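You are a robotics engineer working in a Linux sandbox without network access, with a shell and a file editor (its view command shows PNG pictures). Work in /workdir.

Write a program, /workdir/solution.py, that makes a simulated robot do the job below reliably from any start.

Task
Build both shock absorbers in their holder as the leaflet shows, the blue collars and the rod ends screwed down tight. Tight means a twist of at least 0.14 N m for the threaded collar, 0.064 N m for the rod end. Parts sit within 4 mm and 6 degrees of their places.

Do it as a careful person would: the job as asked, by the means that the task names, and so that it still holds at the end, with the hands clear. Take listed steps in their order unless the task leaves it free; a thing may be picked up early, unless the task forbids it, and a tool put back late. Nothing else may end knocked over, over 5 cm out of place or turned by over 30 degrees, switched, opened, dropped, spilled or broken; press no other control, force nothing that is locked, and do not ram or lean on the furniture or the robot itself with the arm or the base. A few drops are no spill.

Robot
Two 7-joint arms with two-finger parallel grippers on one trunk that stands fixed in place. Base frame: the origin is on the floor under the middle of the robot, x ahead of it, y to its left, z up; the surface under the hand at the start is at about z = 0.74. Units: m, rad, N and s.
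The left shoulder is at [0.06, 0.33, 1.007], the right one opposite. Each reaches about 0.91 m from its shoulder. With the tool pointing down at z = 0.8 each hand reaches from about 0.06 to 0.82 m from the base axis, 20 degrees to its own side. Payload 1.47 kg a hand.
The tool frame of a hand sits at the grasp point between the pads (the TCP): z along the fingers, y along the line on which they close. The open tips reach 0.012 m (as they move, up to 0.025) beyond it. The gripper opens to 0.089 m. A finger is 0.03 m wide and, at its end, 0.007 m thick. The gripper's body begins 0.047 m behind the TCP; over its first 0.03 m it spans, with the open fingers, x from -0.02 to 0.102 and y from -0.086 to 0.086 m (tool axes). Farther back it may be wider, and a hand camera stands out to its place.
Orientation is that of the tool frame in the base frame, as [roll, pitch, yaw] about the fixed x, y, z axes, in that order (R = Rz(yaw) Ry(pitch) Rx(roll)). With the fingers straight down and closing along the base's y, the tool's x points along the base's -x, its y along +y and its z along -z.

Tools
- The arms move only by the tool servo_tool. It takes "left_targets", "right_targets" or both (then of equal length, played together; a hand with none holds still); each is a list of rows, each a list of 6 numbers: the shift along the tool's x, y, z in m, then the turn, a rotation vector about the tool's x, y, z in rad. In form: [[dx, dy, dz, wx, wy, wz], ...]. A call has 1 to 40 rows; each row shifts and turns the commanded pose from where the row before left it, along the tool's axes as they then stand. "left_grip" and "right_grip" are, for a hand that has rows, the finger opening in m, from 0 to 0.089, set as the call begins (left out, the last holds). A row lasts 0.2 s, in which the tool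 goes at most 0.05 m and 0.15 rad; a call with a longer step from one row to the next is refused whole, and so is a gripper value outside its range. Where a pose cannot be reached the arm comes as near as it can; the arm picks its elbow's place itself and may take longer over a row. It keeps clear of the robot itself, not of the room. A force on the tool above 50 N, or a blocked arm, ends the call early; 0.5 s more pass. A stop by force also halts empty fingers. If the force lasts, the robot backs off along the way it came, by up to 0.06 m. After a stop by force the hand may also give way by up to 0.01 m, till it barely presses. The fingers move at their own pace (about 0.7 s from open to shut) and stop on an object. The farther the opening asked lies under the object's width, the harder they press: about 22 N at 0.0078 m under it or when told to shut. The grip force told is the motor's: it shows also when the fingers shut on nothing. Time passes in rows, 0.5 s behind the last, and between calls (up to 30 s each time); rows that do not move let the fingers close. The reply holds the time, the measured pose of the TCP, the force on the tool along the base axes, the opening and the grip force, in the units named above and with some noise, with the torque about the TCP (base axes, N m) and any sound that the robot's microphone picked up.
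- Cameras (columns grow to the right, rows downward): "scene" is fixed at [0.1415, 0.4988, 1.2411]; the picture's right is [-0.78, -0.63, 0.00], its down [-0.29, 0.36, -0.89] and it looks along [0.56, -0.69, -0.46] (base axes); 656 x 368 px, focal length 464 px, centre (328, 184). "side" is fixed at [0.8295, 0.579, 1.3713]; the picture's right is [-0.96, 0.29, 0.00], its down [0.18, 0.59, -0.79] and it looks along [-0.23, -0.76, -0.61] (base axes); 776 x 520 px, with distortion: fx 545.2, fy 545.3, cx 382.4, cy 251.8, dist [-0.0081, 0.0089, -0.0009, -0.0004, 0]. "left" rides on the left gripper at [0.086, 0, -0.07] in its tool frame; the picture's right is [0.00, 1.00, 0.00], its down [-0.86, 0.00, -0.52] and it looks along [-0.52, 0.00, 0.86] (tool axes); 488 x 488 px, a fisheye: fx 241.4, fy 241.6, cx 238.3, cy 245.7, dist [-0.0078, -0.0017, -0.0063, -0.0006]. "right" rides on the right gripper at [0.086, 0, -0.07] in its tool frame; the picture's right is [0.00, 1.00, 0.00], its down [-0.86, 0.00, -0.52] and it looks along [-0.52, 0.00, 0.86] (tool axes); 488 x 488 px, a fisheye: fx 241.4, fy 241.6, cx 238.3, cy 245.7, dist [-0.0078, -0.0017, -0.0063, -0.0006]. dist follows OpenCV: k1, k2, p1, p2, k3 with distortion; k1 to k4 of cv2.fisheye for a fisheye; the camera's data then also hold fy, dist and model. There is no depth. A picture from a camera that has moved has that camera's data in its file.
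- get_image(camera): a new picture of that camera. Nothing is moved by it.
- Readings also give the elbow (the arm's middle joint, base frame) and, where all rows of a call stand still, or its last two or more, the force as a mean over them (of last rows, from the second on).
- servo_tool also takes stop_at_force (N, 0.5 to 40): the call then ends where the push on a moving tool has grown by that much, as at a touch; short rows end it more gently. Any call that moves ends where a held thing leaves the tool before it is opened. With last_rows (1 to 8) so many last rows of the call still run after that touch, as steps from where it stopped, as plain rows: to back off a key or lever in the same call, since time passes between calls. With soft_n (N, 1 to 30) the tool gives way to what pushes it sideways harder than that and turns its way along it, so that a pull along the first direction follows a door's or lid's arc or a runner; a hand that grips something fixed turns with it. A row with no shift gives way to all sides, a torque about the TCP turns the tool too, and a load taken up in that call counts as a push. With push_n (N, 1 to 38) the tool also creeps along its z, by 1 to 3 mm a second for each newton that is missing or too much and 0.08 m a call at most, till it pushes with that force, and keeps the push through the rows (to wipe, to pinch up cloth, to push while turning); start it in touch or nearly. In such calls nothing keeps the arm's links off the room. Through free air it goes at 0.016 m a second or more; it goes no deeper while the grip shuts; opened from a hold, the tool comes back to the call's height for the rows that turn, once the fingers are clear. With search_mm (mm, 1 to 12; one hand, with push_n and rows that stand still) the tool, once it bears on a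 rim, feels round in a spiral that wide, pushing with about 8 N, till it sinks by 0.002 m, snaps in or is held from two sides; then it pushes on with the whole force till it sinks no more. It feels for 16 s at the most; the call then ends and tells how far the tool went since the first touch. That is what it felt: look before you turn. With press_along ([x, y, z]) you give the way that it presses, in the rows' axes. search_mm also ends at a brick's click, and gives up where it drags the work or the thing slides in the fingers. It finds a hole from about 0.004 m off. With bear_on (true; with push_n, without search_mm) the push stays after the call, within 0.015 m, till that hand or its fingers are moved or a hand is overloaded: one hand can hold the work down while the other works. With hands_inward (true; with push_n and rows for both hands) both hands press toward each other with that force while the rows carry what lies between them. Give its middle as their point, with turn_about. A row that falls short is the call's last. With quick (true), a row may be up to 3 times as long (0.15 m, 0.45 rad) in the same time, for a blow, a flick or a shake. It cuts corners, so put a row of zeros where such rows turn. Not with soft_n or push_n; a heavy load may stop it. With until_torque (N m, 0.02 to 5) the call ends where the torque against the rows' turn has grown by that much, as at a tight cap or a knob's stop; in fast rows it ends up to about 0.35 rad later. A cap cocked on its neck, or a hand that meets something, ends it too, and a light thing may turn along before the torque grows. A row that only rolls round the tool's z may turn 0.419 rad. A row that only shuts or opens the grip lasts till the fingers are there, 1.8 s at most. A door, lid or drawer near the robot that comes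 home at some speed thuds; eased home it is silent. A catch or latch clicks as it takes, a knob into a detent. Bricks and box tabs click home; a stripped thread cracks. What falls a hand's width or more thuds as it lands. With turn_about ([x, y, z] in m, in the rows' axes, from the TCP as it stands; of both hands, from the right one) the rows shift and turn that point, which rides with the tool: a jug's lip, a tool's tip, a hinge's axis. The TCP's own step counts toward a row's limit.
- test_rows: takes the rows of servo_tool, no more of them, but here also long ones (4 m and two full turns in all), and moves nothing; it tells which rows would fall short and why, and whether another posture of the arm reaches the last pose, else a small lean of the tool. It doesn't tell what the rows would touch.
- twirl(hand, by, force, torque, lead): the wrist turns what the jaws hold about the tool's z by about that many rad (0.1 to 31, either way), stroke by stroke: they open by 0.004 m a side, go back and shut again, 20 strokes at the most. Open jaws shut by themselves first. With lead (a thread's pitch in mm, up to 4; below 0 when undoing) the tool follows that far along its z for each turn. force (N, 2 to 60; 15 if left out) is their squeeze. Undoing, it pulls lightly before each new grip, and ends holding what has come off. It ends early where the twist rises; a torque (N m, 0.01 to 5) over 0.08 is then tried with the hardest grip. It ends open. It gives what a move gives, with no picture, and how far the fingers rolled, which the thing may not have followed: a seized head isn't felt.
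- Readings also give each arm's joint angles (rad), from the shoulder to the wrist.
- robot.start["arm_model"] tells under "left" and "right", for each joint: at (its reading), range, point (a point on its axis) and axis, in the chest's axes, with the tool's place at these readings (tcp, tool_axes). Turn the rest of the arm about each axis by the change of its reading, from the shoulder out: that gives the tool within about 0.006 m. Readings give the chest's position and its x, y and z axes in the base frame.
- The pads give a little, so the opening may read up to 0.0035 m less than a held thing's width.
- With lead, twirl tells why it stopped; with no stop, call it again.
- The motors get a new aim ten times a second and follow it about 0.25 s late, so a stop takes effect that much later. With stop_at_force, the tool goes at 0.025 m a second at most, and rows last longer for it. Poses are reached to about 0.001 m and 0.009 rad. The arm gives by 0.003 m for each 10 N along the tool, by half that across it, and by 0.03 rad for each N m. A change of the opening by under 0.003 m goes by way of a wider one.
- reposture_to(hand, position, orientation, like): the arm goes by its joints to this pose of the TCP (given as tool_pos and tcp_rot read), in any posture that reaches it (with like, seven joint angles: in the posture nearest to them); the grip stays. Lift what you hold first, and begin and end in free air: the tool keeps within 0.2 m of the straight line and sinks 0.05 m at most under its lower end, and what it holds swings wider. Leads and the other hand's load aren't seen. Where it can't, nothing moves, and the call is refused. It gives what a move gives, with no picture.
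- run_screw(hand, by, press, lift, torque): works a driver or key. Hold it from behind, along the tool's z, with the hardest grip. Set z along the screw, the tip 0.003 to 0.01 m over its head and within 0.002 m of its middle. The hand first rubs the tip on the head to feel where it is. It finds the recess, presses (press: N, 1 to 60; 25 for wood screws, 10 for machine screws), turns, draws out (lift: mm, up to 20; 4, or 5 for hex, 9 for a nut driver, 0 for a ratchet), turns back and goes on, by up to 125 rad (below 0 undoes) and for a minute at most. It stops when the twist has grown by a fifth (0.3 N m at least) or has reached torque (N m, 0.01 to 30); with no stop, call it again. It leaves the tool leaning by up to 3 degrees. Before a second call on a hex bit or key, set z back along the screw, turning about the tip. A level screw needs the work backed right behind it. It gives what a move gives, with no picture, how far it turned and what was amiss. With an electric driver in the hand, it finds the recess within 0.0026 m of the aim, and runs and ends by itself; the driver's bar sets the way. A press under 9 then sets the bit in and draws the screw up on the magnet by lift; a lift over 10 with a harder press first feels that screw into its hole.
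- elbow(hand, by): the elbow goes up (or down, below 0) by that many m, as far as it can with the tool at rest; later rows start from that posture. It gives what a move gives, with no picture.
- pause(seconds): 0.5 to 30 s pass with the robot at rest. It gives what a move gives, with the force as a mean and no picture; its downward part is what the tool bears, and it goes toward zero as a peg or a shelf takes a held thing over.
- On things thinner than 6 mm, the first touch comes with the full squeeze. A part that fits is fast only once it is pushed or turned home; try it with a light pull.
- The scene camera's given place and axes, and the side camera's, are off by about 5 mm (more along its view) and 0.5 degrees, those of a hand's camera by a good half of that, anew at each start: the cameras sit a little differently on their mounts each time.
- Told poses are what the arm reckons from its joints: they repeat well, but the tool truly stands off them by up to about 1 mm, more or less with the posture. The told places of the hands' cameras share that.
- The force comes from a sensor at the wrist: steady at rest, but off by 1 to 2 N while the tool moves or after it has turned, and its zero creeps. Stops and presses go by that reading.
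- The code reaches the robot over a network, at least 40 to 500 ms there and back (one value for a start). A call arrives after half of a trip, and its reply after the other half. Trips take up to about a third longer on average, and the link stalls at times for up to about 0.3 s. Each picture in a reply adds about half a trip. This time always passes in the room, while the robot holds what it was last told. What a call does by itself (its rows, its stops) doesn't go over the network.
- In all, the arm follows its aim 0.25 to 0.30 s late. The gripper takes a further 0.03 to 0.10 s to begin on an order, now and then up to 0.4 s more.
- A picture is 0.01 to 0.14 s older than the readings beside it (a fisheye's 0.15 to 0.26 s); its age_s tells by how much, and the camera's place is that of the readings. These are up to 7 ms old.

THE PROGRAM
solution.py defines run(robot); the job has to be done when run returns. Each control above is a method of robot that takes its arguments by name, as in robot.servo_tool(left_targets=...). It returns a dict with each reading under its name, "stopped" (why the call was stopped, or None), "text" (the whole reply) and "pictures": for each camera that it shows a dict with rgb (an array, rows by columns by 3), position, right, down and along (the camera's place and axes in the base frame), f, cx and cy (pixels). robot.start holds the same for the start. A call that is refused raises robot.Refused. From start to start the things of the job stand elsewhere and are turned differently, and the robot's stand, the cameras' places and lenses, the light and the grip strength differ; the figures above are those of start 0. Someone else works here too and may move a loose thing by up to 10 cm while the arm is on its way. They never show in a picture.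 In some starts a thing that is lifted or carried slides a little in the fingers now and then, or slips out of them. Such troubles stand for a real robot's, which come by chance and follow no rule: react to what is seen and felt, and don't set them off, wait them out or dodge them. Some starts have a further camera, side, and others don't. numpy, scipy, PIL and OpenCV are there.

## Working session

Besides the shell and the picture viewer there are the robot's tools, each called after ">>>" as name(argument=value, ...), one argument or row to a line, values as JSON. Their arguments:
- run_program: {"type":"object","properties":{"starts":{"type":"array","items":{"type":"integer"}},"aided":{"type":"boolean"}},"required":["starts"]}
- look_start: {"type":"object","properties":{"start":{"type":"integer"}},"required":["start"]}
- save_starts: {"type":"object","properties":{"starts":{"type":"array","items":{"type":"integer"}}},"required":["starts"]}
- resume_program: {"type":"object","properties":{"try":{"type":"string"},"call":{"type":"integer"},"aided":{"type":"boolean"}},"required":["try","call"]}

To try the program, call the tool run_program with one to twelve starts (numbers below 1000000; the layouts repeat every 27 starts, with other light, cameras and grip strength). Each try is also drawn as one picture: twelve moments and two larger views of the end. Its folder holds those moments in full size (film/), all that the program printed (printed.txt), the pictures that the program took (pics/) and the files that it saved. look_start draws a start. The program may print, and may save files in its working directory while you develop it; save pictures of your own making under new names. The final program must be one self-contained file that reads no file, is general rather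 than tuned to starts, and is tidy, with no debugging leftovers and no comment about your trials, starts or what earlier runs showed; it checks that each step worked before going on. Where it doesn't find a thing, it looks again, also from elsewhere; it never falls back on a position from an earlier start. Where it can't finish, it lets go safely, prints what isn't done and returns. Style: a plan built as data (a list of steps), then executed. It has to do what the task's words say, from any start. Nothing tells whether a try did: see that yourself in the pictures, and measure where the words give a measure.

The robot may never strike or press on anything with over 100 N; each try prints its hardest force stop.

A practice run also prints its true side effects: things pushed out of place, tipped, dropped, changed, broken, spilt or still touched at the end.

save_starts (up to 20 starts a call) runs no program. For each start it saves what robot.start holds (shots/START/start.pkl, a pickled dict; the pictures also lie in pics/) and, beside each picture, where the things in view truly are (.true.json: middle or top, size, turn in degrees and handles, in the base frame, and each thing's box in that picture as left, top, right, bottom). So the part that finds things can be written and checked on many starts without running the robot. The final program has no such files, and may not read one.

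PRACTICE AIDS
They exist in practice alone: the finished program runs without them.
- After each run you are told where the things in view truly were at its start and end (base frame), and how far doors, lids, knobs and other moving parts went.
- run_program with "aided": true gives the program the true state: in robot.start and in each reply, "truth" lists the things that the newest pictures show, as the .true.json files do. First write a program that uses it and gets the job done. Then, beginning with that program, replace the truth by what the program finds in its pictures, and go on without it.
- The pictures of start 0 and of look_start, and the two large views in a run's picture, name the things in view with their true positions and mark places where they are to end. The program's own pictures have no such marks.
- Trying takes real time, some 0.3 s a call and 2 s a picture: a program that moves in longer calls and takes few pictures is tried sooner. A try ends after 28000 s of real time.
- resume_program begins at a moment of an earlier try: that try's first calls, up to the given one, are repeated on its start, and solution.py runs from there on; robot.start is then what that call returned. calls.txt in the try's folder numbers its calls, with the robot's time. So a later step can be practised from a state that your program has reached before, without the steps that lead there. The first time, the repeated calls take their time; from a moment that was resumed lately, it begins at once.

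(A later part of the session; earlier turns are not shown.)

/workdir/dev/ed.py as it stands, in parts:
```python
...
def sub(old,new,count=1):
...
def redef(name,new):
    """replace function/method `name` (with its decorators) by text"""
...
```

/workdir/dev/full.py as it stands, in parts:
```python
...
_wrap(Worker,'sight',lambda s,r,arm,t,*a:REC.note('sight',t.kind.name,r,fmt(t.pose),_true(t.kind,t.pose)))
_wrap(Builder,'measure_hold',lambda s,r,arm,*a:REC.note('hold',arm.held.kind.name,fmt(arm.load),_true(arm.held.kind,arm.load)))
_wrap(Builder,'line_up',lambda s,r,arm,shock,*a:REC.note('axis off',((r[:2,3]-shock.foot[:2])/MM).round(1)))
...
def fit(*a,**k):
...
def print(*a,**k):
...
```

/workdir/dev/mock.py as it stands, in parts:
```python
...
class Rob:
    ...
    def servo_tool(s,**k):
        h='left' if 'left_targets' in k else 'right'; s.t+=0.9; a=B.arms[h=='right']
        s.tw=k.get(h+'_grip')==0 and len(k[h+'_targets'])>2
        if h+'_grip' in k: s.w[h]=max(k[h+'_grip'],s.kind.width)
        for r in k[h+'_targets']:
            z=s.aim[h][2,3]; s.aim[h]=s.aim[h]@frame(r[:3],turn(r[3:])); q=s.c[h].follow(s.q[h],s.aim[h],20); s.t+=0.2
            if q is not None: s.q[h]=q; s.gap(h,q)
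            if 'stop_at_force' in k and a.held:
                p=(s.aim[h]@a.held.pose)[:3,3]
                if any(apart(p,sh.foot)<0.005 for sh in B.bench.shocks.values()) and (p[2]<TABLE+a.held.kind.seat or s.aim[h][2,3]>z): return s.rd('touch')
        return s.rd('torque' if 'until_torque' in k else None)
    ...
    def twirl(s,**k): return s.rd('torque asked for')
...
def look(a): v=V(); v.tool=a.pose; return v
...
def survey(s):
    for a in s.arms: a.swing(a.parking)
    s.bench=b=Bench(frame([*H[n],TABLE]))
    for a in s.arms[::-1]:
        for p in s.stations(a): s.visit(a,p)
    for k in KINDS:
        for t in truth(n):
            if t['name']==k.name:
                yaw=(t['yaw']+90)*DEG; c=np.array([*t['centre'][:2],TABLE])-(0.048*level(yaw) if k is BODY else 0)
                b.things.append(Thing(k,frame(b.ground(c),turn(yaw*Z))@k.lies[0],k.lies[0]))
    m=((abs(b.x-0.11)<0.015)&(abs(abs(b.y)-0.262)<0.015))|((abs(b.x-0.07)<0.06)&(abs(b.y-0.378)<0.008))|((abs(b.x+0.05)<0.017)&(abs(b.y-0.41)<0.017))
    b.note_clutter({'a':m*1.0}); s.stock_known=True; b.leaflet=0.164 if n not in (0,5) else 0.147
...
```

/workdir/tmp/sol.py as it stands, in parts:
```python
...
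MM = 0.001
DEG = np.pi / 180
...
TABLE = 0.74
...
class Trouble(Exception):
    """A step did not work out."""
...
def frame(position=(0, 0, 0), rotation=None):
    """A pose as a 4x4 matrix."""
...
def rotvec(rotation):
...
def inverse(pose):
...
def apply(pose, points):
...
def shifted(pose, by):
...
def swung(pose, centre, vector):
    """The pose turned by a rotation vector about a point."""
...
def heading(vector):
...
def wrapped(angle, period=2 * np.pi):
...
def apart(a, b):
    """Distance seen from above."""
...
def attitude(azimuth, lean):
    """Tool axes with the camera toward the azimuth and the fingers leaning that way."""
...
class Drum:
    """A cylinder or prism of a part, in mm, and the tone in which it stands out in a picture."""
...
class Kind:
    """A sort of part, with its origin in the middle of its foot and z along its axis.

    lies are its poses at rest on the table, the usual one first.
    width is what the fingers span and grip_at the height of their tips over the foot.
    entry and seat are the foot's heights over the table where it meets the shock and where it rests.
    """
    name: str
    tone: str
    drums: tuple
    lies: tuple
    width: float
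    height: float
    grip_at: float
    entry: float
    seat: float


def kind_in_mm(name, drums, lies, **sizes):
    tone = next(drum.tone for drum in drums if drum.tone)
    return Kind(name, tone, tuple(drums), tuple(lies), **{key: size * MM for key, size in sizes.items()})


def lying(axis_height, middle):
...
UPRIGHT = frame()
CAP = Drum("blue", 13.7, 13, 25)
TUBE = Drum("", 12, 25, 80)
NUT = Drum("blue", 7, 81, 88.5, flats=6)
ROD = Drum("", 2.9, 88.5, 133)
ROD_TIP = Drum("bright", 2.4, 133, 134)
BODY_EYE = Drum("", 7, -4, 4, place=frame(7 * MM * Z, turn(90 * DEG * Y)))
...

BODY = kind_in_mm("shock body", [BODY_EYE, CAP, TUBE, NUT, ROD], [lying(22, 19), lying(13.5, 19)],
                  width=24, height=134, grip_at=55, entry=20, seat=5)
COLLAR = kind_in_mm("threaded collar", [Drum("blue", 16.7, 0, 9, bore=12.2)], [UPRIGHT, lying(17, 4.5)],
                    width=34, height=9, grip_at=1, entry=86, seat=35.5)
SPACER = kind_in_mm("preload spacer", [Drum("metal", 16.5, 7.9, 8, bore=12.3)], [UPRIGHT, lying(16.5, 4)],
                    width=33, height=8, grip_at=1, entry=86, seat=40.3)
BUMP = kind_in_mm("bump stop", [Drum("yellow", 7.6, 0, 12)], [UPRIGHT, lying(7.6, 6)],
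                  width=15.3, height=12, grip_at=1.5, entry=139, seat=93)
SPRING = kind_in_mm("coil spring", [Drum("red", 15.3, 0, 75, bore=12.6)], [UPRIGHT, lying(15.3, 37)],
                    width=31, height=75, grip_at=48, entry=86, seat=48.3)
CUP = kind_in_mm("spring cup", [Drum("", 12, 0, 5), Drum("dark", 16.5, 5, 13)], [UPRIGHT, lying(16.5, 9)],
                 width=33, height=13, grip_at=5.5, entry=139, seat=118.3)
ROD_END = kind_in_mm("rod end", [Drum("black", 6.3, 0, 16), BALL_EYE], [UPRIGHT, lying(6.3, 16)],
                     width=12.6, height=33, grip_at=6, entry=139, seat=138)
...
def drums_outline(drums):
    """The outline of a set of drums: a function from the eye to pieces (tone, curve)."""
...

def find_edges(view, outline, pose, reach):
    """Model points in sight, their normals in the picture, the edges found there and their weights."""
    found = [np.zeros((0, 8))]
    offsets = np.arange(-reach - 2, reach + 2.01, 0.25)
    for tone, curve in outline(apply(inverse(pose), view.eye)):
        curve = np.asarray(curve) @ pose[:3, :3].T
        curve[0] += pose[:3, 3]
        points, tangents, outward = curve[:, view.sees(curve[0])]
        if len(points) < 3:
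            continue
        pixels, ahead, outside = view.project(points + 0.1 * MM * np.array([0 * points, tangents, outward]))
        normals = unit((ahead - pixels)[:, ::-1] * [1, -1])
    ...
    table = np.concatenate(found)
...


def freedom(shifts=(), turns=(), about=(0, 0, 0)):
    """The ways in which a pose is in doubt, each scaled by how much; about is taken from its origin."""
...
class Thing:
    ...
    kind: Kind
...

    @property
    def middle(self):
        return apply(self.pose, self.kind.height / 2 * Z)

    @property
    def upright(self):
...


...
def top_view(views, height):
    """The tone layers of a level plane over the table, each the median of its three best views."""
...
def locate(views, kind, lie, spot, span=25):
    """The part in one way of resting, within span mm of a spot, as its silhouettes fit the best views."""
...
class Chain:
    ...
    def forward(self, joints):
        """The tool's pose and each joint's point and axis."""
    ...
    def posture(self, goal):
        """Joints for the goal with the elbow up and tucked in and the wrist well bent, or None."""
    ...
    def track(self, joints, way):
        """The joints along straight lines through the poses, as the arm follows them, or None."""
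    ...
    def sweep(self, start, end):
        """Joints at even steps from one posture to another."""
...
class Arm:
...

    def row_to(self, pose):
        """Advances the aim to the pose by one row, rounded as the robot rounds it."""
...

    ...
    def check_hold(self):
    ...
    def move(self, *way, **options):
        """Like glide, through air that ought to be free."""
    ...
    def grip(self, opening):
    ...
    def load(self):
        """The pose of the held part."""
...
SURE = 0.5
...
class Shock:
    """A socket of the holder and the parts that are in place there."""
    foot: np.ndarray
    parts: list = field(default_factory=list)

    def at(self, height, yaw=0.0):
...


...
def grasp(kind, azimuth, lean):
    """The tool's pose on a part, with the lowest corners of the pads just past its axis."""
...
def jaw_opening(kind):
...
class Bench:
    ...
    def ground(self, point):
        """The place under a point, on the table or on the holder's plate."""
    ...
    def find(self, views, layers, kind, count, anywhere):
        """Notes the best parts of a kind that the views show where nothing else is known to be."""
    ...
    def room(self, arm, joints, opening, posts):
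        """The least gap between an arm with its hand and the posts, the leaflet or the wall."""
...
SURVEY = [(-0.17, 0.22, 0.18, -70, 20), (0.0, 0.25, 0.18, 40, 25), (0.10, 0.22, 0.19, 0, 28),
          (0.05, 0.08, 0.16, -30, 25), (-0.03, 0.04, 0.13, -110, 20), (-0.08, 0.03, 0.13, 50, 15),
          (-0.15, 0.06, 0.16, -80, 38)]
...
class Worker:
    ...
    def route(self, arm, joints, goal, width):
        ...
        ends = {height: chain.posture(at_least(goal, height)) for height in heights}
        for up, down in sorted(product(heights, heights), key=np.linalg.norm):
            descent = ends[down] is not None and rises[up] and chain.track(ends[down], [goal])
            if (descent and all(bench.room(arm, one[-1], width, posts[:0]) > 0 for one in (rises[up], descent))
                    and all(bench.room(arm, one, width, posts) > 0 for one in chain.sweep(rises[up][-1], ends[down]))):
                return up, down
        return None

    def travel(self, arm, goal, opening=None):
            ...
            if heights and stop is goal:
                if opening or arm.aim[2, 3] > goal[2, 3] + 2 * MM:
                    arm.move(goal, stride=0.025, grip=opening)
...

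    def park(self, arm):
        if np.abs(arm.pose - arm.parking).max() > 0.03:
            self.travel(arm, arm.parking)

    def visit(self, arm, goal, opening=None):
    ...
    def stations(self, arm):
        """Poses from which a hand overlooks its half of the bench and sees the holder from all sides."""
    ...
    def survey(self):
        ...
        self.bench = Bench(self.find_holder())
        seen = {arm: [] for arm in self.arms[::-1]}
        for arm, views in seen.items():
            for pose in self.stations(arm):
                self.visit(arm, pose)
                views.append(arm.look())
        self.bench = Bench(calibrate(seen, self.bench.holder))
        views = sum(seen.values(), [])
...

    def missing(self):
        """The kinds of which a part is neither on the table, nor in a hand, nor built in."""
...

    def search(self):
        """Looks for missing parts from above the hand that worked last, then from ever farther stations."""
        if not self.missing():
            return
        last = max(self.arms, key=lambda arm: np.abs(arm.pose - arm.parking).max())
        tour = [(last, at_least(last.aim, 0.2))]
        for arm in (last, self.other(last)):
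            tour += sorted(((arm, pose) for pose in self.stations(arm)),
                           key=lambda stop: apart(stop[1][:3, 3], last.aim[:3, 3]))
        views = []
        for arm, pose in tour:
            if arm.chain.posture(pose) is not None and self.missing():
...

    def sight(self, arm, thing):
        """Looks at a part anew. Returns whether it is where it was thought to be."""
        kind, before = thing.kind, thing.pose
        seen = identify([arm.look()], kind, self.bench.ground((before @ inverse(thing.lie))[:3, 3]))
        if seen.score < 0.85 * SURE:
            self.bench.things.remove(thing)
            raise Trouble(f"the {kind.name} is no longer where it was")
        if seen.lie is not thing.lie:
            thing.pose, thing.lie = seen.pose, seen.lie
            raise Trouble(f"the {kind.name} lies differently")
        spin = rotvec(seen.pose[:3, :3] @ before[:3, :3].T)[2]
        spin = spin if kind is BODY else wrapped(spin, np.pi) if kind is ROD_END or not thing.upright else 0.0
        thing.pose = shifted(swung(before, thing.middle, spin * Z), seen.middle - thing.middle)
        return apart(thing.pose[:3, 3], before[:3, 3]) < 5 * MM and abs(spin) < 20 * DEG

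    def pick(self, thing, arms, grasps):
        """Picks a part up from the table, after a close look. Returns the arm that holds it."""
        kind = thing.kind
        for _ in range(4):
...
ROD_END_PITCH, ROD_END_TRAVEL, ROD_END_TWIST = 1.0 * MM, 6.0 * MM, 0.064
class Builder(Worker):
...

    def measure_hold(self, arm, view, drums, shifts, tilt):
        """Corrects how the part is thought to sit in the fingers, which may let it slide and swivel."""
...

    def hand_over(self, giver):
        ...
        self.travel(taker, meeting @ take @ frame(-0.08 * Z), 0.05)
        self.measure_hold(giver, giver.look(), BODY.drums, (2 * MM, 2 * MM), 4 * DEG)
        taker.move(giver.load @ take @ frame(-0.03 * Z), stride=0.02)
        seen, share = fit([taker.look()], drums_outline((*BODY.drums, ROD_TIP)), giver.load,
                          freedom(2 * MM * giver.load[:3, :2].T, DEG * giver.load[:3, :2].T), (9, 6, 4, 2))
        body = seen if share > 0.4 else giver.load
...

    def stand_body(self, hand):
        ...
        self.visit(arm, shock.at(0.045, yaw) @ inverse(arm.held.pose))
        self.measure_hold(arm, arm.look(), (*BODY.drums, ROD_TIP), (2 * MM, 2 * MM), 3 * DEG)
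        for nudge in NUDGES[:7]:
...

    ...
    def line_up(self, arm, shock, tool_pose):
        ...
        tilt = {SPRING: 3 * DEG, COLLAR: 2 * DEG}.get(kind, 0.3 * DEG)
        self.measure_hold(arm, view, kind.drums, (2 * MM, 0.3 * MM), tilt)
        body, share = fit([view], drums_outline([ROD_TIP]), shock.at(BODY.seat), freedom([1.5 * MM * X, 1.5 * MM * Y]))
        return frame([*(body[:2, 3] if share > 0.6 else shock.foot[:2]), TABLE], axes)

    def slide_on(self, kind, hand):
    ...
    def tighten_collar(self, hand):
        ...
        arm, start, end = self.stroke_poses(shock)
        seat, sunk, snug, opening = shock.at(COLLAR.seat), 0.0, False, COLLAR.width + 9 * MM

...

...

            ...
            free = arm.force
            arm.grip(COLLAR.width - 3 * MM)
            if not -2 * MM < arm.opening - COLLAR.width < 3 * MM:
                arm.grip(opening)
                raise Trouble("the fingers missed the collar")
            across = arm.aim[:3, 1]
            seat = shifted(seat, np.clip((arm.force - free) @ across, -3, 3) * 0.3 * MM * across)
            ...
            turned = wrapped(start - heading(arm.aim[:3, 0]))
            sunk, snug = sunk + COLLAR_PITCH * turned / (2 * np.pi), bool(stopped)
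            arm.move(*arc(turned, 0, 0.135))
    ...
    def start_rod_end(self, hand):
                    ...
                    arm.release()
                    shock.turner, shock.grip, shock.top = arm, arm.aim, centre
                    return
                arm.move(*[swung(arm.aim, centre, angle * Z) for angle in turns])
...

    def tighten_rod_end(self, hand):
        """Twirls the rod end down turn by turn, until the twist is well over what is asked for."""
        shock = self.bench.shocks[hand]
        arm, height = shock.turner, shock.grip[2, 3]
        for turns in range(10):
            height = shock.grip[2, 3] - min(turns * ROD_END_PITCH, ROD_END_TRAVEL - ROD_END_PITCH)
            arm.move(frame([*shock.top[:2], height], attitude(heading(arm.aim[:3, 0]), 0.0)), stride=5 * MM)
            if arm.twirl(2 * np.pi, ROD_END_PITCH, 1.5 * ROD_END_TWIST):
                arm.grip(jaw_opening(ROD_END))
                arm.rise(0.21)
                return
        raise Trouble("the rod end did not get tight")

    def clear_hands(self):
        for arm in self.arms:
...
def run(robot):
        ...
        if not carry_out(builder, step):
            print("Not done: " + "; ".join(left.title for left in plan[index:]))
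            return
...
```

```bash
cd /workdir && cat > tmp/e.py <<'EOF'
from ed import *
# --- parts
sub('''    entry and seat are the foot's heights over the table where it meets the shock and where it rests.
    """''','''    entry and seat are the foot's heights over the table where it meets the shock and where it rests.
    face is what to fit in a close look, if not the drums.
    """''')
sub('''    lies: tuple
    width''','''    lies: tuple
    face: tuple
    width''')
redef('kind_in_mm','''
def kind_in_mm(name, drums, lies, face=None, **sizes):
    tone = next(drum.tone for drum in drums if drum.tone)
    return Kind(name, tone, drums, lies, face or drums, **{key: size * MM for key, size in sizes.items()})
''')
sub('''[lying(22, 19), lying(13.5, 19)],
                  width''','''[lying(22, 19), lying(13.5, 19)],
                  [BODY_EYE, CAP, TUBE, NUT, ROD, ROD_TIP], width''')
sub('Drum("blue", 16.7, 0, 9, bore=12.2)','Drum("blue", 16.7, 0, 9, bore=12.8)')
sub('''[Drum("metal", 16.5, 7.9, 8, bore=12.3)], [UPRIGHT, lying(16.5, 4)],
                    width''','''[Drum("metal", 16.7, 7.9, 8, bore=12.5)], [UPRIGHT, lying(16.5, 4)],
                    [Drum("glossy", 16.8, 7.9, 8, bore=12.7)], width''')
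sub('Drum("yellow", 7.6, 0, 12)','Drum("yellow", 7.9, 0, 12)')
sub('Drum("red", 15.3, 0, 75, bore=12.6)','Drum("red", 15.3, 0, 75, bore=13.1)')
sub('''[UPRIGHT, lying(16.5, 9)],
                 width''','''[UPRIGHT, lying(16.5, 9)],
                 [Drum("glossy", 16.8, 12.9, 13, bore=3.4)], width''')
# --- swing
redef('swing','''
    def swing(self, goal, joints=None, splits=3):
        """Goes to the goal by the joints, ending in its usual posture. A wide swing is made in halves."""
        joints = self.chain.posture(goal) if joints is None else joints
        angles = Rotation.from_matrix(goal[:3, :3]).as_euler("xyz")
        try:
            stopped = self.link("reposture_to", hand=self.hand, position=goal[:3, 3].tolist(),
                                orientation=angles.tolist(), like=joints.tolist())["stopped"]
        except Trouble:
            if not splits:
                raise
            halfway = (self.joints + joints) / 2
            self.swing(self.chain.forward(halfway)[0], halfway, splits - 1)
            self.swing(goal, joints, splits - 1)
            return
        self.aim = self.pose
        self.check_hold()
        if stopped:
            raise Trouble(f"the {self.hand} arm was stopped: {stopped}")
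''')
sub('''        for up, down in sorted(product(heights, heights), key=np.linalg.norm):
            descent = ends[down] is not None and rises[up] and chain.track(ends[down], [goal])
            if (descent and all(bench.room(arm, one[-1], width, posts[:0]) > 0 for one in (rises[up], descent))
                    and all(bench.room(arm, one, width, posts) > 0 for one in chain.sweep(rises[up][-1], ends[down]))):
''','''        gap = min(0.0, bench.room(arm, joints, width, posts[:0]) - 4 * MM)
        for up, down in sorted(product(heights, heights), key=np.linalg.norm):
            descent = ends[down] is not None and rises[up] and chain.track(ends[down], [goal])
            if (descent and all(bench.room(arm, one[-1], width, posts[:0]) > gap for one in (rises[up], descent))
                    and all(bench.room(arm, one, width, posts) > gap for one in chain.sweep(rises[up][-1], ends[down]))):
''')
# --- sight
redef('sight','''
    def sight(self, arm, thing):
        """Looks at a part anew. Returns whether it is where it was thought to be."""
        kind, before, view = thing.kind, thing.pose, arm.look()
        if thing.upright and kind is not ROD_END:
            pose, share = fit([view], drums_outline(kind.face), before, freedom([4 * MM * X, 4 * MM * Y]), WIDE_SEARCH)
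            if share > 0.6:
                thing.pose = pose
                return apart(pose[:3, 3], before[:3, 3]) < 5 * MM
        seen = locate([view], kind, thing.lie, self.bench.ground((before @ inverse(thing.lie))[:3, 3]))
        if seen.score < 0.85 * SURE:
            self.bench.things.remove(thing)
            raise Trouble(f"the {kind.name} is no longer where it was")
        spin = rotvec(seen.pose[:3, :3] @ before[:3, :3].T)[2]
        spin = spin if kind is BODY else wrapped(spin, np.pi) if kind is ROD_END or not thing.upright else 0.0
        thing.pose = shifted(swung(before, thing.middle, spin * Z), seen.middle - thing.middle)
        return apart(thing.pose[:3, 3], before[:3, 3]) < 5 * MM and abs(spin) < 20 * DEG
''')
sub('''def find_edges(''','''WIDE_SEARCH = (9, 6, 4, 2.5, 2, 1.5)


def find_edges(''')
redef('measure_hold','''
    def measure_hold(self, arm, view, shifts, tilt):
        """Corrects how the part is thought to sit in the fingers, which may let it slide and swivel."""
        guess = view.tool @ arm.held.pose
        across = view.tool[:3, 1]
        pads = (inverse(arm.held.pose) @ [0, 0, 0.02, 1])[2] * guess[:3, 2]
        doubt = freedom([0.5 * MM * across, shifts[0] * np.cross(across, guess[:3, 2]), shifts[1] * guess[:3, 2]],
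                        [tilt * across], about=pads)
        seen, share = fit([view], drums_outline(arm.held.kind.face), guess, doubt, WIDE_SEARCH)
        if share < 0.4:
            raise Trouble(f"the {arm.held.kind.name} sits badly in the fingers")
        arm.held.pose = inverse(view.tool) @ seen
''')
sub('giver.look(), BODY.drums, ','giver.look(), ')
sub('drums_outline((*BODY.drums, ROD_TIP))','drums_outline(BODY.face)')
sub('DEG * giver.load[:3, :2].T), (9, 6, 4, 2))','DEG * giver.load[:3, :2].T), WIDE_SEARCH)')
sub('arm.look(), (*BODY.drums, ROD_TIP), ','arm.look(), ')
sub('arm, view, kind.drums, ','arm, view, ')
# --- search
redef('search','''
    def search(self):
        """Looks for missing parts with the hand that worked last, then with the other one."""
        views = []
        for arm in sorted(self.arms, key=lambda arm: arm.parked):
            if self.missing():
                views += self.tour(arm)
                layers = top_view(views, 0.01)
                for kind in self.missing():
                    self.bench.find(views, layers, kind, 1, anywhere=True)
''')
sub('''        seen = {arm: [] for arm in self.arms[::-1]}
        for arm, views in seen.items():
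            for pose in self.stations(arm):
                self.visit(arm, pose)
                views.append(arm.look())
''','''        seen = {arm: self.tour(arm) for arm in self.arms[::-1]}
''')
redef('stations','''
    def tour(self, arm):
        """Takes views in which a hand overlooks its half of the bench and sees the holder from all sides."""
        posts, views = self.bench.posts(finished=self.stock_known), []
        for x, y, height, azimuth, lean in SURVEY:
            for rise in (0.0, 0.04, 0.08):
                pose = self.bench.holder @ frame([x, y * arm.side, height + rise],
                                                 attitude(azimuth * arm.side * DEG, lean * DEG))
                joints = arm.chain.posture(pose)
                if joints is not None and self.bench.room(arm, joints, arm.opening, posts) > 0.015:
                    self.visit(arm, pose, 0.0 if arm.opening > 0.01 and not arm.held else None)
                    views.append(arm.look())
                    break
        return views
''')
sub('if opening or arm.aim[2, 3] > goal[2, 3] + 2 * MM:','if opening is not None or arm.aim[2, 3] > goal[2, 3] + 2 * MM:')
sub('''        if np.abs(arm.pose - arm.parking).max() > 0.03:
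''','''        if not arm.parked:
''')
sub('''    def row_to(self''','''    @property
    def parked(self):
        return np.abs(self.pose - self.parking).max() < 0.03

    def row_to(self''')
# --- collar
sub('''            arm.grip(COLLAR.width - 3 * MM)
            if not -2 * MM < arm.opening - COLLAR.width < 3 * MM:
                arm.grip(opening)
                raise Trouble("the fingers missed the collar")
''','''            arm.grip(COLLAR.width - 1.5 * MM)
''')
sub('''            arm.grip(opening)
            if hardest''','''            span = arm.opening
            arm.grip(opening)
            if not -2 * MM < span - COLLAR.width < 3 * MM:
                raise Trouble("the fingers missed the collar")
            if hardest''')
sub('(2 * np.pi), bool(stopped)','(2 * np.pi), stopped and turned < 45 * DEG')
sub('COLLAR.width + 9 * MM','COLLAR.width + 7 * MM')
# --- rod end
sub('''    """A socket of the holder and the parts that are in place there."""
    foot: np.ndarray
    parts: list = field(default_factory=list)
''','''    """A socket of the holder, the parts in place there, the arm that came last and where it saw the rod."""
    foot: np.ndarray
    parts: list = field(default_factory=list)
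    fitter: Arm = None
    rod: np.ndarray = None
''')
sub('''        return frame([*(body[:2, 3] if share > 0.6 else shock.foot[:2]), TABLE], axes)
''','''        shock.fitter, shock.rod = arm, np.r_[body[:2, 3], TABLE] if share > 0.6 else shock.foot
        return frame(shock.rod, axes)
''')
sub('''                    shock.turner, shock.grip, shock.top = arm, arm.aim, centre
''','')
redef('tighten_rod_end','''
    def tighten_rod_end(self, hand):
        """Twirls the rod end down turn by turn, until the twist is well over what is asked for."""
        shock = self.bench.shocks[hand]
        arm = shock.fitter
        seat = frame(shock.rod + (ROD_END.seat - ROD_END_TRAVEL / 2) * Z)
        for _ in range(10):
            arm.move(frame(apply(seat, grasp(ROD_END, 0, 0)[:3, 3]), attitude(heading(arm.aim[:3, 0]), 0)), stride=5 * MM)
            if arm.twirl(2 * np.pi, ROD_END_PITCH, 1.5 * ROD_END_TWIST):
                arm.grip(jaw_opening(ROD_END))
                arm.rise(0.21)
                return
        raise Trouble("the rod end did not get tight")
''')
sub('''print("Not done: " + "; ".join(left.title for left in plan[index:]))''','''print(f"Not done: {step.title}, and the {len(plan) - index - 1} steps after it.")''')
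EOF
./py tmp/e.py && sed -i 's/^    for a in s.arms\[::-1\]:$/    for a in s.arms[::-1]: s.tour(a)/; /for p in s.stations(a): s.visit(a,p)/d' dev/mock.py && ./py dev/mock.py 9 19 && ./mk dev/full.py && ./py -c "import solution"
```

```text
tighten the left collar: the collar did not get tight
tighten the left collar: the collar did not get tight
   [ 0.535 -0.079  0.744] left 0 [(27, 27, 197, 1), (25, 27, 197, 1), (24, 24, 197, 1), (24, 24, 194, 1)]
   [ 0.535 -0.079  0.744] right 0 [(26, 42, 191, 1), (26, 28, 132, 1), (26, 27, 132, 1), (26, 26, 132, 1)]
9 False t777 cpu9 wall0.012 look over the be spr r-5..-75 r-5..-75
tighten the left collar: the collar did not get tight
tighten the left collar: the collar did not get tight
   [ 0.445 -0.182  0.744] left 0 [(232, 232, 232, 1), (83, 254, 254, 1), (83, 253, 253, 1), (81, 253, 253, 1)]
   [ 0.445 -0.182  0.744] right 0 [(79, 79, 79, 1), (79, 79, 79, 1), (79, 79, 79, 1), (79, 79, 79, 1)]
19 False t818 cpu11 wall0.036 fit the left col spr spa end r-5..-75 r-5..-75
```

```bash
cd /workdir && sed -i "s/^        for r in k\[h+'_targets'\]:$/        if 'until_torque' in k: return s.rd('torque measured one')\n        for r in k[h+'_targets']:/" dev/mock.py && ./py dev/mock.py 9 19
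```

```text
9 True t579 cpu11 wall0.012 look over the be spr r-5..-75 r135..55
start the right rod end: there is no room to grip the rod end
start the right rod end: there is no room to grip the rod end
   [ 0.812 -0.307  0.756] left 0 []
   [ 0.812 -0.307  0.756] right 0 [(3, 3, 3, 1), (1, 1, 1, 1), (0, 0, 0, 1), (-1, -1, -1, 1)]
19 False t593 cpu16 wall0.034 fit the right co spr spa end r-5..-75 r135..55
```

>>> run_program(
  starts=[29,30,35,36,38,13,14,15],
  aided=true,
)

```text
start 29: the program ran to its end; ended at 1191 s after 598 calls; force stops 1, the hardest at 86 N; side effects: none; picture: runs/027_start29/film.png
truly, at the start (base frame, m): shock body middle [0.525, 0.011, 0.762], turned -117.0 degrees; preload spacer middle [0.731, -0.213, 0.744], turned 6.0 degrees; bump stop middle [0.538, -0.097, 0.746], turned -63.0 degrees; coil spring middle [0.728, 0.09, 0.777], turned 150.0 degrees; spring cup middle [0.582, 0.107, 0.746], turned -145.0 degrees; shock body middle [0.584, -0.28, 0.762], turned -83.0 degrees; preload spacer middle [0.642, -0.468, 0.744], turned 84.0 degrees; bump stop middle [0.805, -0.371, 0.746], turned 100.0 degrees; coil spring middle [0.528, -0.36, 0.777], turned 17.0 degrees; spring cup middle [0.699, -0.281, 0.746], turned -152.0 degrees; threaded collar middle [0.532, -0.148, 0.744], turned 39.0 degrees; rod end middle [0.529, 0.138, 0.756], turned -99.0 degrees; threaded collar middle [0.647, -0.393, 0.744], turned 49.0 degrees; rod end middle [0.592, -0.424, 0.756], turned 167.0 degrees; shock rest middle [0.57, -0.282, 0.752], turned -83.0 degrees; shock rest middle [0.512, 0.017, 0.752], turned -117.0 degrees
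truly, at the end (base frame, m): shock body middle [0.63, -0.151, 0.812], turned 86.0 degrees; preload spacer middle [0.637, -0.323, 0.759], turned 150.0 degrees; bump stop middle [0.62, -0.374, 0.769], turned -22.0 degrees; coil spring middle [0.624, -0.361, 0.766], turned -17.0 degrees; spring cup middle [0.612, -0.398, 0.774], turned 13.0 degrees; shock body middle [0.628, -0.348, 0.764], turned -28.0 degrees; preload spacer middle [0.63, -0.151, 0.784], turned -97.0 degrees; bump stop middle [0.63, -0.152, 0.839], turned -6.0 degrees; coil spring middle [0.631, -0.151, 0.826], turned -164.0 degrees; spring cup middle [0.631, -0.152, 0.865], turned 74.0 degrees; threaded collar middle [0.64, -0.315, 0.757], turned 143.0 degrees; rod end middle [0.602, -0.425, 0.78], turned -20.0 degrees; threaded collar middle [0.63, -0.151, 0.776], turned -134.0 degrees; rod end middle [0.598, -0.423, 0.758], turned 167.0 degrees; shock rest middle [0.567, -0.311, 0.752], turned -117.0 degrees; shock rest middle [0.512, 0.017, 0.752], turned -117.0 degrees
fit the left collar: the threaded collar is no longer where it was
start the left rod end: the rod end's thread did not catch
recovering: the right hand did not get there: stopped in row 4 (right hand): the force on the tool passed its limit at 86 N (the readings are from after the stop); the commanded pose is now the measured one
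start the left rod end: the fingers met something beside the rod end
start the left rod end: the rod end is no longer where it was
start the left rod end: the rod end does not keep still
start the left rod end: there is no room to grip the rod end
start the left rod end: there is no room to grip the rod end
Not done: start the left rod end, and the 4 steps after it.

start 30: the program ran to its end; ended at 1148 s after 608 calls; force stops 1, the hardest at 73 N; side effects: none; picture: runs/027_start30/film.png
truly, at the start (base frame, m): shock body middle [0.68, 0.053, 0.762], turned -112.0 degrees; preload spacer middle [0.576, -0.02, 0.744], turned 81.0 degrees; bump stop middle [0.503, -0.006, 0.746], turned -172.0 degrees; coil spring middle [0.576, 0.199, 0.777], turned 45.0 degrees; spring cup middle [0.75, -0.188, 0.746], turned 168.0 degrees; shock body middle [0.52, -0.193, 0.762], turned -115.0 degrees; preload spacer middle [0.533, -0.276, 0.744], turned 152.0 degrees; bump stop middle [0.693, -0.139, 0.746], turned -92.0 degrees; coil spring middle [0.742, -0.242, 0.777], turned -169.0 degrees; spring cup middle [0.678, -0.26, 0.746], turned 133.0 degrees; threaded collar middle [0.728, -0.026, 0.744], turned 75.0 degrees; rod end middle [0.67, 0.236, 0.756], turned 168.0 degrees; threaded collar middle [0.563, -0.089, 0.744], turned -140.0 degrees; rod end middle [0.466, -0.026, 0.756], turned -65.0 degrees; shock rest middle [0.508, -0.187, 0.752], turned -115.0 degrees; peg block middle [0.74, -0.322, 0.746], turned -90.0 degrees
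truly, at the end (base frame, m): shock body middle [0.63, -0.101, 0.812], turned 86.0 degrees; preload spacer middle [0.561, 0.024, 0.757], turned 99.0 degrees; bump stop middle [0.507, 0.016, 0.756], turned -78.0 degrees; coil spring middle [0.52, 0.018, 0.756], turned -81.0 degrees; spring cup middle [0.63, -0.101, 0.865], turned -13.0 degrees; shock body middle [0.534, 0.02, 0.757], turned -80.0 degrees; preload spacer middle [0.63, -0.101, 0.784], turned -28.0 degrees; bump stop middle [0.63, -0.101, 0.839], turned 134.0 degrees; coil spring middle [0.63, -0.101, 0.826], turned -154.0 degrees; spring cup middle [0.48, 0.012, 0.756], turned -80.0 degrees; threaded collar middle [0.569, 0.025, 0.757], turned 99.0 degrees; rod end middle [0.452, 0.007, 0.756], turned 102.0 degrees; threaded collar middle [0.63, -0.101, 0.776], turned -142.0 degrees; rod end middle [0.466, -0.026, 0.756], turned -65.0 degrees; shock rest middle [0.507, -0.187, 0.752], turned -116.0 degrees; shock rest middle [0.667, 0.059, 0.752], turned -112.0 degrees
stand the left body: the shock body sits badly in the fingers
start the left rod end: the rod end's thread did not catch
recovering: the left hand did not get there: stopped in row 4 (left hand): the force on the tool passed its limit at 73 N (the readings are from after the stop); the commanded pose is now the measured one
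start the left rod end: the left hand did not get there: it fell short
start the left rod end: the rod end is no longer where it was
start the left rod end: the fingers met something beside the rod end
start the left rod end: the fingers met something beside the rod end
start the left rod end: the fingers met something beside the rod end
Not done: start the left rod end, and the 4 steps after it.

start 35: the program ran to its end; ended at 1139 s after 583 calls; force stops 3, the hardest at 59 N; side effects: none; picture: runs/027_start35/film.png
truly, at the start (base frame, m): shock body middle [0.627, 0.014, 0.762], turned -107.0 degrees; preload spacer middle [0.728, -0.223, 0.744], turned -131.0 degrees; bump stop middle [0.701, -0.09, 0.746], turned 38.0 degrees; coil spring middle [0.446, -0.025, 0.777], turned 57.0 degrees; spring cup middle [0.642, 0.115, 0.746], turned 78.0 degrees; shock body middle [0.663, -0.336, 0.762], turned -88.0 degrees; preload spacer middle [0.546, -0.251, 0.744], turned 48.0 degrees; bump stop middle [0.686, -0.44, 0.746], turned 101.0 degrees; coil spring middle [0.521, -0.505, 0.777], turned -106.0 degrees; spring cup middle [0.458, -0.312, 0.746], turned 83.0 degrees; threaded collar middle [0.458, -0.162, 0.744], turned 149.0 degrees; rod end middle [0.696, 0.09, 0.756], turned 120.0 degrees; threaded collar middle [0.534, -0.179, 0.744], turned -34.0 degrees; rod end middle [0.719, -0.132, 0.756], turned 75.0 degrees; shock rest middle [0.614, 0.018, 0.752], turned -107.0 degrees; speed controller middle [0.58, 0.25, 0.75], turned -90.0 degrees
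truly, at the end (base frame, m): shock body middle [0.63, -0.202, 0.812], turned 86.0 degrees; preload spacer middle [0.72, -0.087, 0.756], turned 44.0 degrees; bump stop middle [0.681, -0.047, 0.756], turned -136.0 degrees; coil spring middle [0.69, -0.056, 0.756], turned 45.0 degrees; spring cup middle [0.662, -0.027, 0.756], turned 43.0 degrees; shock body middle [0.7, -0.067, 0.757], turned 46.0 degrees; preload spacer middle [0.63, -0.202, 0.784], turned -176.0 degrees; bump stop middle [0.63, -0.202, 0.839], turned -18.0 degrees; coil spring middle [0.63, -0.202, 0.826], turned 103.0 degrees; spring cup middle [0.63, -0.202, 0.865], turned -95.0 degrees; threaded collar middle [0.726, -0.093, 0.757], turned -137.0 degrees; rod end middle [0.643, -0.008, 0.756], turned 45.0 degrees; threaded collar middle [0.63, -0.202, 0.776], turned 148.0 degrees; rod end middle [0.773, -0.162, 0.746], turned 66.0 degrees; shock leaflet middle [0.897, -0.16, 0.873], turned -90.0 degrees; shock rest middle [0.617, 0.027, 0.752], turned -93.0 degrees
fit the left coil spring: the coil spring has slipped out of the left hand
fit the left coil spring: the coil spring is no longer where it was
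start the left rod end: the rod end's thread did not catch
recovering: the right hand did not get there: stopped in row 3 (right hand): the force on the tool passed its limit at 50 N (the readings are from after the stop); the commanded pose is now the measured one
start the left rod end: the right hand did not get there: stopped in row 4 (right hand): the force on the tool passed its limit at 59 N (the readings are from after the stop); the commanded pose is now the measured one
start the left rod end: there is no room to grip the rod end
start the left rod end: the rod end does not keep still
start the left rod end: the fingers met something beside the rod end
start the left rod end: the fingers met something beside the rod end
Not done: start the left rod end, and the 4 steps after it.

start 36: the program ran to its end; ended at 1288 s after 585 calls; force stops 7, the hardest at 55 N; side effects: coilover cup is still touched; coilover end is still touched; coilover end is still touched; picture: runs/027_start36/film.png
truly, at the start (base frame, m): shock body middle [0.629, 0.086, 0.762], turned -86.0 degrees; preload spacer middle [0.711, 0.01, 0.744], turned 122.0 degrees; bump stop middle [0.824, 0.237, 0.746], turned -49.0 degrees; coil spring middle [0.506, 0.174, 0.777], turned -90.0 degrees; spring cup middle [0.47, -0.014, 0.746], turned -23.0 degrees; shock body middle [0.624, -0.195, 0.762], turned -90.0 degrees; preload spacer middle [0.598, -0.376, 0.744], turned -55.0 degrees; bump stop middle [0.547, -0.145, 0.746], turned 44.0 degrees; coil spring middle [0.737, -0.053, 0.777], turned 49.0 degrees; spring cup middle [0.486, -0.142, 0.746], turned -35.0 degrees; threaded collar middle [0.535, -0.079, 0.744], turned 102.0 degrees; rod end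 middle [0.61, 0.222, 0.756], turned -86.0 degrees; threaded collar middle [0.567, -0.016, 0.744], turned -172.0 degrees; rod end middle [0.494, -0.25, 0.756], turned -155.0 degrees; shock rest middle [0.615, 0.085, 0.752], turned -86.0 degrees; shock rest middle [0.61, -0.195, 0.752], turned -90.0 degrees
truly, at the end (base frame, m): shock body middle [0.63, -0.101, 0.812], turned 86.0 degrees; preload spacer middle [0.441, 0.222, 0.779], turned 178.0 degrees; bump stop middle [0.442, 0.222, 0.834], turned -25.0 degrees; coil spring middle [0.442, 0.222, 0.821], turned 42.0 degrees; spring cup middle [0.442, 0.221, 0.86], turned 94.0 degrees; shock body middle [0.441, 0.222, 0.807], turned 156.0 degrees; preload spacer middle [0.63, -0.101, 0.784], turned 126.0 degrees; bump stop middle [0.63, -0.102, 0.839], turned 43.0 degrees; coil spring middle [0.63, -0.101, 0.826], turned -132.0 degrees; spring cup middle [0.63, -0.101, 0.865], turned -6.0 degrees; threaded collar middle [0.63, -0.101, 0.776], turned 86.0 degrees; rod end middle [0.442, 0.221, 0.889], turned -51.0 degrees; threaded collar middle [0.44, 0.222, 0.771], turned 139.0 degrees; rod end middle [0.38, -0.36, 1.005], turned 178.0 degrees; speed controller middle [0.58, 0.35, 0.75], turned -90.0 degrees; shock rest middle [0.615, 0.085, 0.752], turned -86.0 degrees
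fit the right spring cup: the spring cup is no longer where it was
start the left rod end: the rod end's thread did not catch
recovering: the left hand did not get there: stopped in row 3 (left hand): the force on the tool passed its limit at 50 N (the readings are from after the stop); the commanded pose is now the measured one
start the left rod end: the rod end's thread did not catch
recovering: the left arm was stopped: stopped (left hand): the force on the tool passed its limit at 50 N (the readings are from after the stop); the commanded pose is now the measured one
start the left rod end: no rod end was found
recovering: the left arm was stopped: stopped (left hand): the force on the tool passed its limit at 50 N (the readings are from after the stop); the commanded pose is now the measured one
start the left rod end: no rod end was found
recovering: the left arm was stopped: stopped (left hand): the force on the tool passed its limit at 55 N (the readings are from after the stop); the commanded pose is now the measured one
start the left rod end: no rod end was found
recovering: the left arm was stopped: stopped (left hand): the force on the tool passed its limit at 50 N (the readings are from after the stop); the commanded pose is now the measured one
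start the left rod end: no rod end was found
recovering: the left arm was stopped: stopped (left hand): the force on the tool passed its limit at 50 N (the readings are from after the stop); the commanded pose is now the measured one
Not done: start the left rod end, and the 4 steps after it.

start 38: the program ran to its end; ended at 220 s after 125 calls; force stops 0; side effects: coilover body is still touched; picture: runs/027_start38/film.png
truly, at the start (base frame, m): shock body middle [0.586, 0.085, 0.762], turned -70.0 degrees; preload spacer middle [0.732, 0.109, 0.744], turned 49.0 degrees; bump stop middle [0.712, 0.032, 0.746], turned -87.0 degrees; coil spring middle [0.762, -0.098, 0.777], turned -5.0 degrees; spring cup middle [0.538, 0.193, 0.746], turned -83.0 degrees; shock body middle [0.593, -0.231, 0.762], turned -91.0 degrees; preload spacer middle [0.694, -0.263, 0.744], turned 100.0 degrees; bump stop middle [0.771, -0.157, 0.746], turned 179.0 degrees; coil spring middle [0.687, -0.131, 0.777], turned -9.0 degrees; spring cup middle [0.448, -0.156, 0.746], turned -128.0 degrees; threaded collar middle [0.585, 0.295, 0.744], turned -25.0 degrees; rod end middle [0.728, -0.027, 0.756], turned -78.0 degrees; threaded collar middle [0.471, -0.037, 0.744], turned -89.0 degrees; rod end middle [0.783, -0.262, 0.756], turned -16.0 degrees; shock rest middle [0.573, 0.08, 0.752], turned -70.0 degrees; shock rest middle [0.579, -0.23, 0.752], turned -91.0 degrees
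truly, at the end (base frame, m): shock body middle [0.499, 0.011, 0.963], turned -169.0 degrees; preload spacer middle [0.732, 0.109, 0.744], turned 49.0 degrees; bump stop middle [0.712, 0.032, 0.746], turned -87.0 degrees; coil spring middle [0.762, -0.098, 0.777], turned -5.0 degrees; spring cup middle [0.538, 0.193, 0.746], turned -83.0 degrees; shock body middle [0.63, -0.018, 0.812], turned 90.0 degrees; preload spacer middle [0.694, -0.263, 0.744], turned 100.0 degrees; bump stop middle [0.771, -0.157, 0.746], turned 179.0 degrees; coil spring middle [0.369, -0.079, 0.777], turned 171.0 degrees; spring cup middle [0.448, -0.156, 0.746], turned -128.0 degrees; threaded collar middle [0.585, 0.295, 0.744], turned -25.0 degrees; rod end middle [0.549, -0.06, 0.756], turned -125.0 degrees; threaded collar middle [0.471, -0.037, 0.744], turned -89.0 degrees; rod end middle [0.783, -0.262, 0.756], turned -16.0 degrees; shock rest middle [0.572, 0.081, 0.752], turned -69.0 degrees; shock rest middle [0.579, -0.23, 0.752], turned -91.0 degrees
stand the right body: the shock body sits badly in the fingers
stand the right body: the shock body sits badly in the fingers
stand the right body: the shock body sits badly in the fingers
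stand the right body: the shock body sits badly in the fingers
stand the right body: the shock body sits badly in the fingers
stand the right body: the shock body sits badly in the fingers
Not done: stand the right body, and the 17 steps after it.

start 13: the program ran to its end; ended at 1195 s after 566 calls; force stops 2, the hardest at 70 N; side effects: coilover collar is still touched; coilover end is still touched; coilover end is still touched; picture: runs/027_start13/film.png
truly, at the start (base frame, m): shock body middle [0.531, 0.044, 0.762], turned -69.0 degrees; preload spacer middle [0.724, 0.138, 0.744], turned 102.0 degrees; bump stop middle [0.828, 0.302, 0.746], turned 163.0 degrees; coil spring middle [0.668, 0.194, 0.777], turned 112.0 degrees; spring cup middle [0.612, 0.212, 0.746], turned -168.0 degrees; shock body middle [0.601, -0.196, 0.762], turned -104.0 degrees; preload spacer middle [0.731, -0.042, 0.744], turned -95.0 degrees; bump stop middle [0.607, -0.336, 0.746], turned 9.0 degrees; coil spring middle [0.569, -0.382, 0.777], turned 51.0 degrees; spring cup middle [0.451, -0.21, 0.746], turned -96.0 degrees; threaded collar middle [0.868, 0.245, 0.744], turned 162.0 degrees; rod end middle [0.519, 0.181, 0.756], turned -97.0 degrees; threaded collar middle [0.687, 0.058, 0.744], turned -74.0 degrees; rod end middle [0.697, -0.212, 0.756], turned 8.0 degrees; shock rest middle [0.587, -0.192, 0.752], turned -104.0 degrees; shock rest middle [0.518, 0.039, 0.752], turned -69.0 degrees
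truly, at the end (base frame, m): shock body middle [0.63, -0.101, 0.812], turned 85.0 degrees; preload spacer middle [0.443, 0.224, 0.757], turned 41.0 degrees; bump stop middle [0.487, 0.174, 0.756], turned -139.0 degrees; coil spring middle [0.471, 0.193, 0.756], turned -138.0 degrees; spring cup middle [0.506, 0.152, 0.757], turned -137.0 degrees; shock body middle [0.462, 0.203, 0.757], turned 33.0 degrees; preload spacer middle [0.631, -0.101, 0.784], turned -108.0 degrees; bump stop middle [0.63, -0.102, 0.839], turned -169.0 degrees; coil spring middle [0.63, -0.101, 0.826], turned -114.0 degrees; spring cup middle [0.63, -0.101, 0.865], turned -65.0 degrees; threaded collar middle [0.438, 0.231, 0.757], turned -138.0 degrees; rod end middle [0.434, 0.219, 0.796], turned -45.0 degrees; threaded collar middle [0.63, -0.101, 0.776], turned 41.0 degrees; rod end middle [0.379, -0.36, 1.005], turned 4.0 degrees; speed controller middle [0.58, 0.35, 0.75], turned -90.0 degrees; shock rest middle [0.518, 0.039, 0.752], turned -67.0 degrees
start the left rod end: the rod end's thread did not catch
recovering: the left hand did not get there: stopped in row 3 (left hand): the force on the tool passed its limit at 50 N (the readings are from after the stop); the commanded pose is now the measured one
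start the left rod end: the rod end's thread did not catch
recovering: the left arm was stopped: stopped (left hand): the force on the tool passed its limit at 70 N (the readings are from after the stop); the commanded pose is now the measured one
start the left rod end: no rod end was found
recovering: the left hand did not get there: it fell short
start the left rod end: no rod end was found
recovering: the left hand did not get there: it fell short
start the left rod end: no rod end was found
recovering: the left hand did not get there: it fell short
start the left rod end: no rod end was found
recovering: the left hand did not get there: it fell short
Not done: start the left rod end, and the 4 steps after it.

start 14: the program ran to its end; ended at 1300 s after 662 calls; force stops 2, the hardest at 50 N; side effects: none; picture: runs/027_start14/film.png
truly, at the start (base frame, m): shock body middle [0.637, 0.076, 0.762], turned -81.0 degrees; preload spacer middle [0.729, -0.077, 0.744], turned -67.0 degrees; bump stop middle [0.84, 0.269, 0.746], turned -138.0 degrees; coil spring middle [0.635, 0.172, 0.777], turned -61.0 degrees; spring cup middle [0.565, -0.076, 0.746], turned -178.0 degrees; shock body middle [0.637, -0.235, 0.762], turned -77.0 degrees; preload spacer middle [0.535, -0.325, 0.744], turned 6.0 degrees; bump stop middle [0.557, -0.155, 0.746], turned -108.0 degrees; coil spring middle [0.7, 0.016, 0.777], turned -90.0 degrees; spring cup middle [0.661, -0.39, 0.746], turned -35.0 degrees; threaded collar middle [0.563, 0.154, 0.744], turned 52.0 degrees; rod end middle [0.701, 0.156, 0.756], turned 76.0 degrees; threaded collar middle [0.436, -0.304, 0.744], turned 113.0 degrees; rod end middle [0.62, -0.166, 0.756], turned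 -80.0 degrees; shock rest middle [0.623, 0.074, 0.752], turned -81.0 degrees; shock rest middle [0.623, -0.238, 0.752], turned -77.0 degrees
truly, at the end (base frame, m): shock body middle [0.63, -0.102, 0.812], turned 86.0 degrees; preload spacer middle [0.446, -0.078, 0.757], turned 174.0 degrees; bump stop middle [0.441, -0.134, 0.756], turned 175.0 degrees; coil spring middle [0.442, -0.12, 0.756], turned 174.0 degrees; spring cup middle [0.439, -0.162, 0.756], turned -6.0 degrees; shock body middle [0.444, -0.106, 0.757], turned -6.0 degrees; preload spacer middle [0.63, -0.101, 0.784], turned -144.0 degrees; bump stop middle [0.63, -0.102, 0.839], turned 148.0 degrees; coil spring middle [0.63, -0.101, 0.826], turned -112.0 degrees; spring cup middle [0.63, -0.102, 0.865], turned 149.0 degrees; threaded collar middle [0.448, -0.07, 0.757], turned 173.0 degrees; rod end middle [0.436, -0.188, 0.756], turned 174.0 degrees; threaded collar middle [0.63, -0.102, 0.776], turned -39.0 degrees; rod end middle [0.486, -0.191, 0.748], turned -135.0 degrees; shock rest middle [0.623, 0.074, 0.752], turned -81.0 degrees; shock rest middle [0.623, -0.238, 0.752], turned -76.0 degrees
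make room: the rod end does not keep still
stand the left body: the shock body sits badly in the fingers
stand the left body: the shock body sits badly in the fingers
stand the left body: the shock body sits badly in the fingers
stand the left body: the shock body sits badly in the fingers
start the left rod end: the rod end's thread did not catch
recovering: the left hand did not get there: stopped in row 3 (left hand): the force on the tool passed its limit at 50 N (the readings are from after the stop); the commanded pose is now the measured one
start the left rod end: the fingers met something beside the rod end
start the left rod end: the rod end is no longer where it was
start the left rod end: the rod end is no longer where it was
start the left rod end: the rod end is no longer where it was
start the left rod end: the rod end is no longer where it was
Not done: start the left rod end, and the 4 steps after it.

start 15: the program ran to its end; ended at 1265 s after 656 calls; force stops 7, the hardest at 76 N; side effects: coilover cup is still touched; coilover end is still touched; coilover end is still touched; picture: runs/027_start15/film.png
truly, at the start (base frame, m): shock body middle [0.546, 0.099, 0.762], turned -80.0 degrees; preload spacer middle [0.8, 0.224, 0.744], turned 43.0 degrees; bump stop middle [0.646, 0.16, 0.746], turned 173.0 degrees; coil spring middle [0.686, 0.068, 0.777], turned 173.0 degrees; spring cup middle [0.753, 0.059, 0.746], turned -5.0 degrees; shock body middle [0.528, -0.178, 0.762], turned -103.0 degrees; preload spacer middle [0.474, -0.089, 0.744], turned -110.0 degrees; bump stop middle [0.688, -0.274, 0.746], turned -73.0 degrees; coil spring middle [0.732, -0.028, 0.777], turned -81.0 degrees; spring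 cup middle [0.574, -0.369, 0.746], turned -52.0 degrees; threaded collar middle [0.627, 0.221, 0.744], turned -58.0 degrees; rod end middle [0.562, -0.056, 0.756], turned -22.0 degrees; threaded collar middle [0.743, -0.201, 0.744], turned 8.0 degrees; rod end middle [0.733, -0.129, 0.756], turned -4.0 degrees; narrow foam wheel middle [0.565, 0.455, 0.765], turned 0.0 degrees; shock rest middle [0.514, -0.175, 0.752], turned -103.0 degrees
truly, at the end (base frame, m): shock body middle [0.63, -0.102, 0.812], turned 85.0 degrees; preload spacer middle [0.479, 0.224, 0.779], turned 110.0 degrees; bump stop middle [0.475, 0.216, 0.833], turned 11.0 degrees; coil spring middle [0.476, 0.218, 0.82], turned 30.0 degrees; spring cup middle [0.473, 0.212, 0.859], turned 152.0 degrees; shock body middle [0.477, 0.22, 0.807], turned -88.0 degrees; preload spacer middle [0.63, -0.102, 0.784], turned 24.0 degrees; bump stop middle [0.63, -0.101, 0.839], turned 170.0 degrees; coil spring middle [0.631, -0.102, 0.826], turned -171.0 degrees; spring cup middle [0.63, -0.102, 0.865], turned 144.0 degrees; threaded collar middle [0.48, 0.226, 0.771], turned 144.0 degrees; rod end middle [0.471, 0.208, 0.888], turned 61.0 degrees; threaded collar middle [0.63, -0.102, 0.776], turned 15.0 degrees; rod end middle [0.381, -0.361, 1.005], turned 5.0 degrees; shock rest middle [0.532, 0.096, 0.752], turned -80.0 degrees; speed controller middle [0.58, 0.35, 0.75], turned -90.0 degrees
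stand the left body: the shock body sits badly in the fingers
stand the left body: the shock body sits badly in the fingers
start the left rod end: the rod end's thread did not catch
recovering: the left hand did not get there: stopped in row 4 (left hand): the force on the tool passed its limit at 76 N (the readings are from after the stop); the commanded pose is now the measured one
start the left rod end: the rod end's thread did not catch
recovering: the left arm was stopped: stopped (left hand): the force on the tool passed its limit at 73 N (the readings are from after the stop); the commanded pose is now the measured one
start the left rod end: no rod end was found
recovering: the left arm was stopped: stopped (left hand): the force on the tool passed its limit at 55 N (the readings are from after the stop); the commanded pose is now the measured one
start the left rod end: no rod end was found
recovering: the left arm was stopped: stopped (left hand): the force on the tool passed its limit at 52 N (the readings are from after the stop); the commanded pose is now the measured one
start the left rod end: no rod end was found
recovering: the left arm was stopped: stopped (left hand): the force on the tool passed its limit at 50 N (the readings are from after the stop); the commanded pose is now the measured one
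start the left rod end: no rod end was found
recovering: the left arm was stopped: stopped (left hand): the force on the tool passed its limit at 62 N (the readings are from after the stop); the commanded pose is now the measured one
Not done: start the left rod end, and the 4 steps after it.
```

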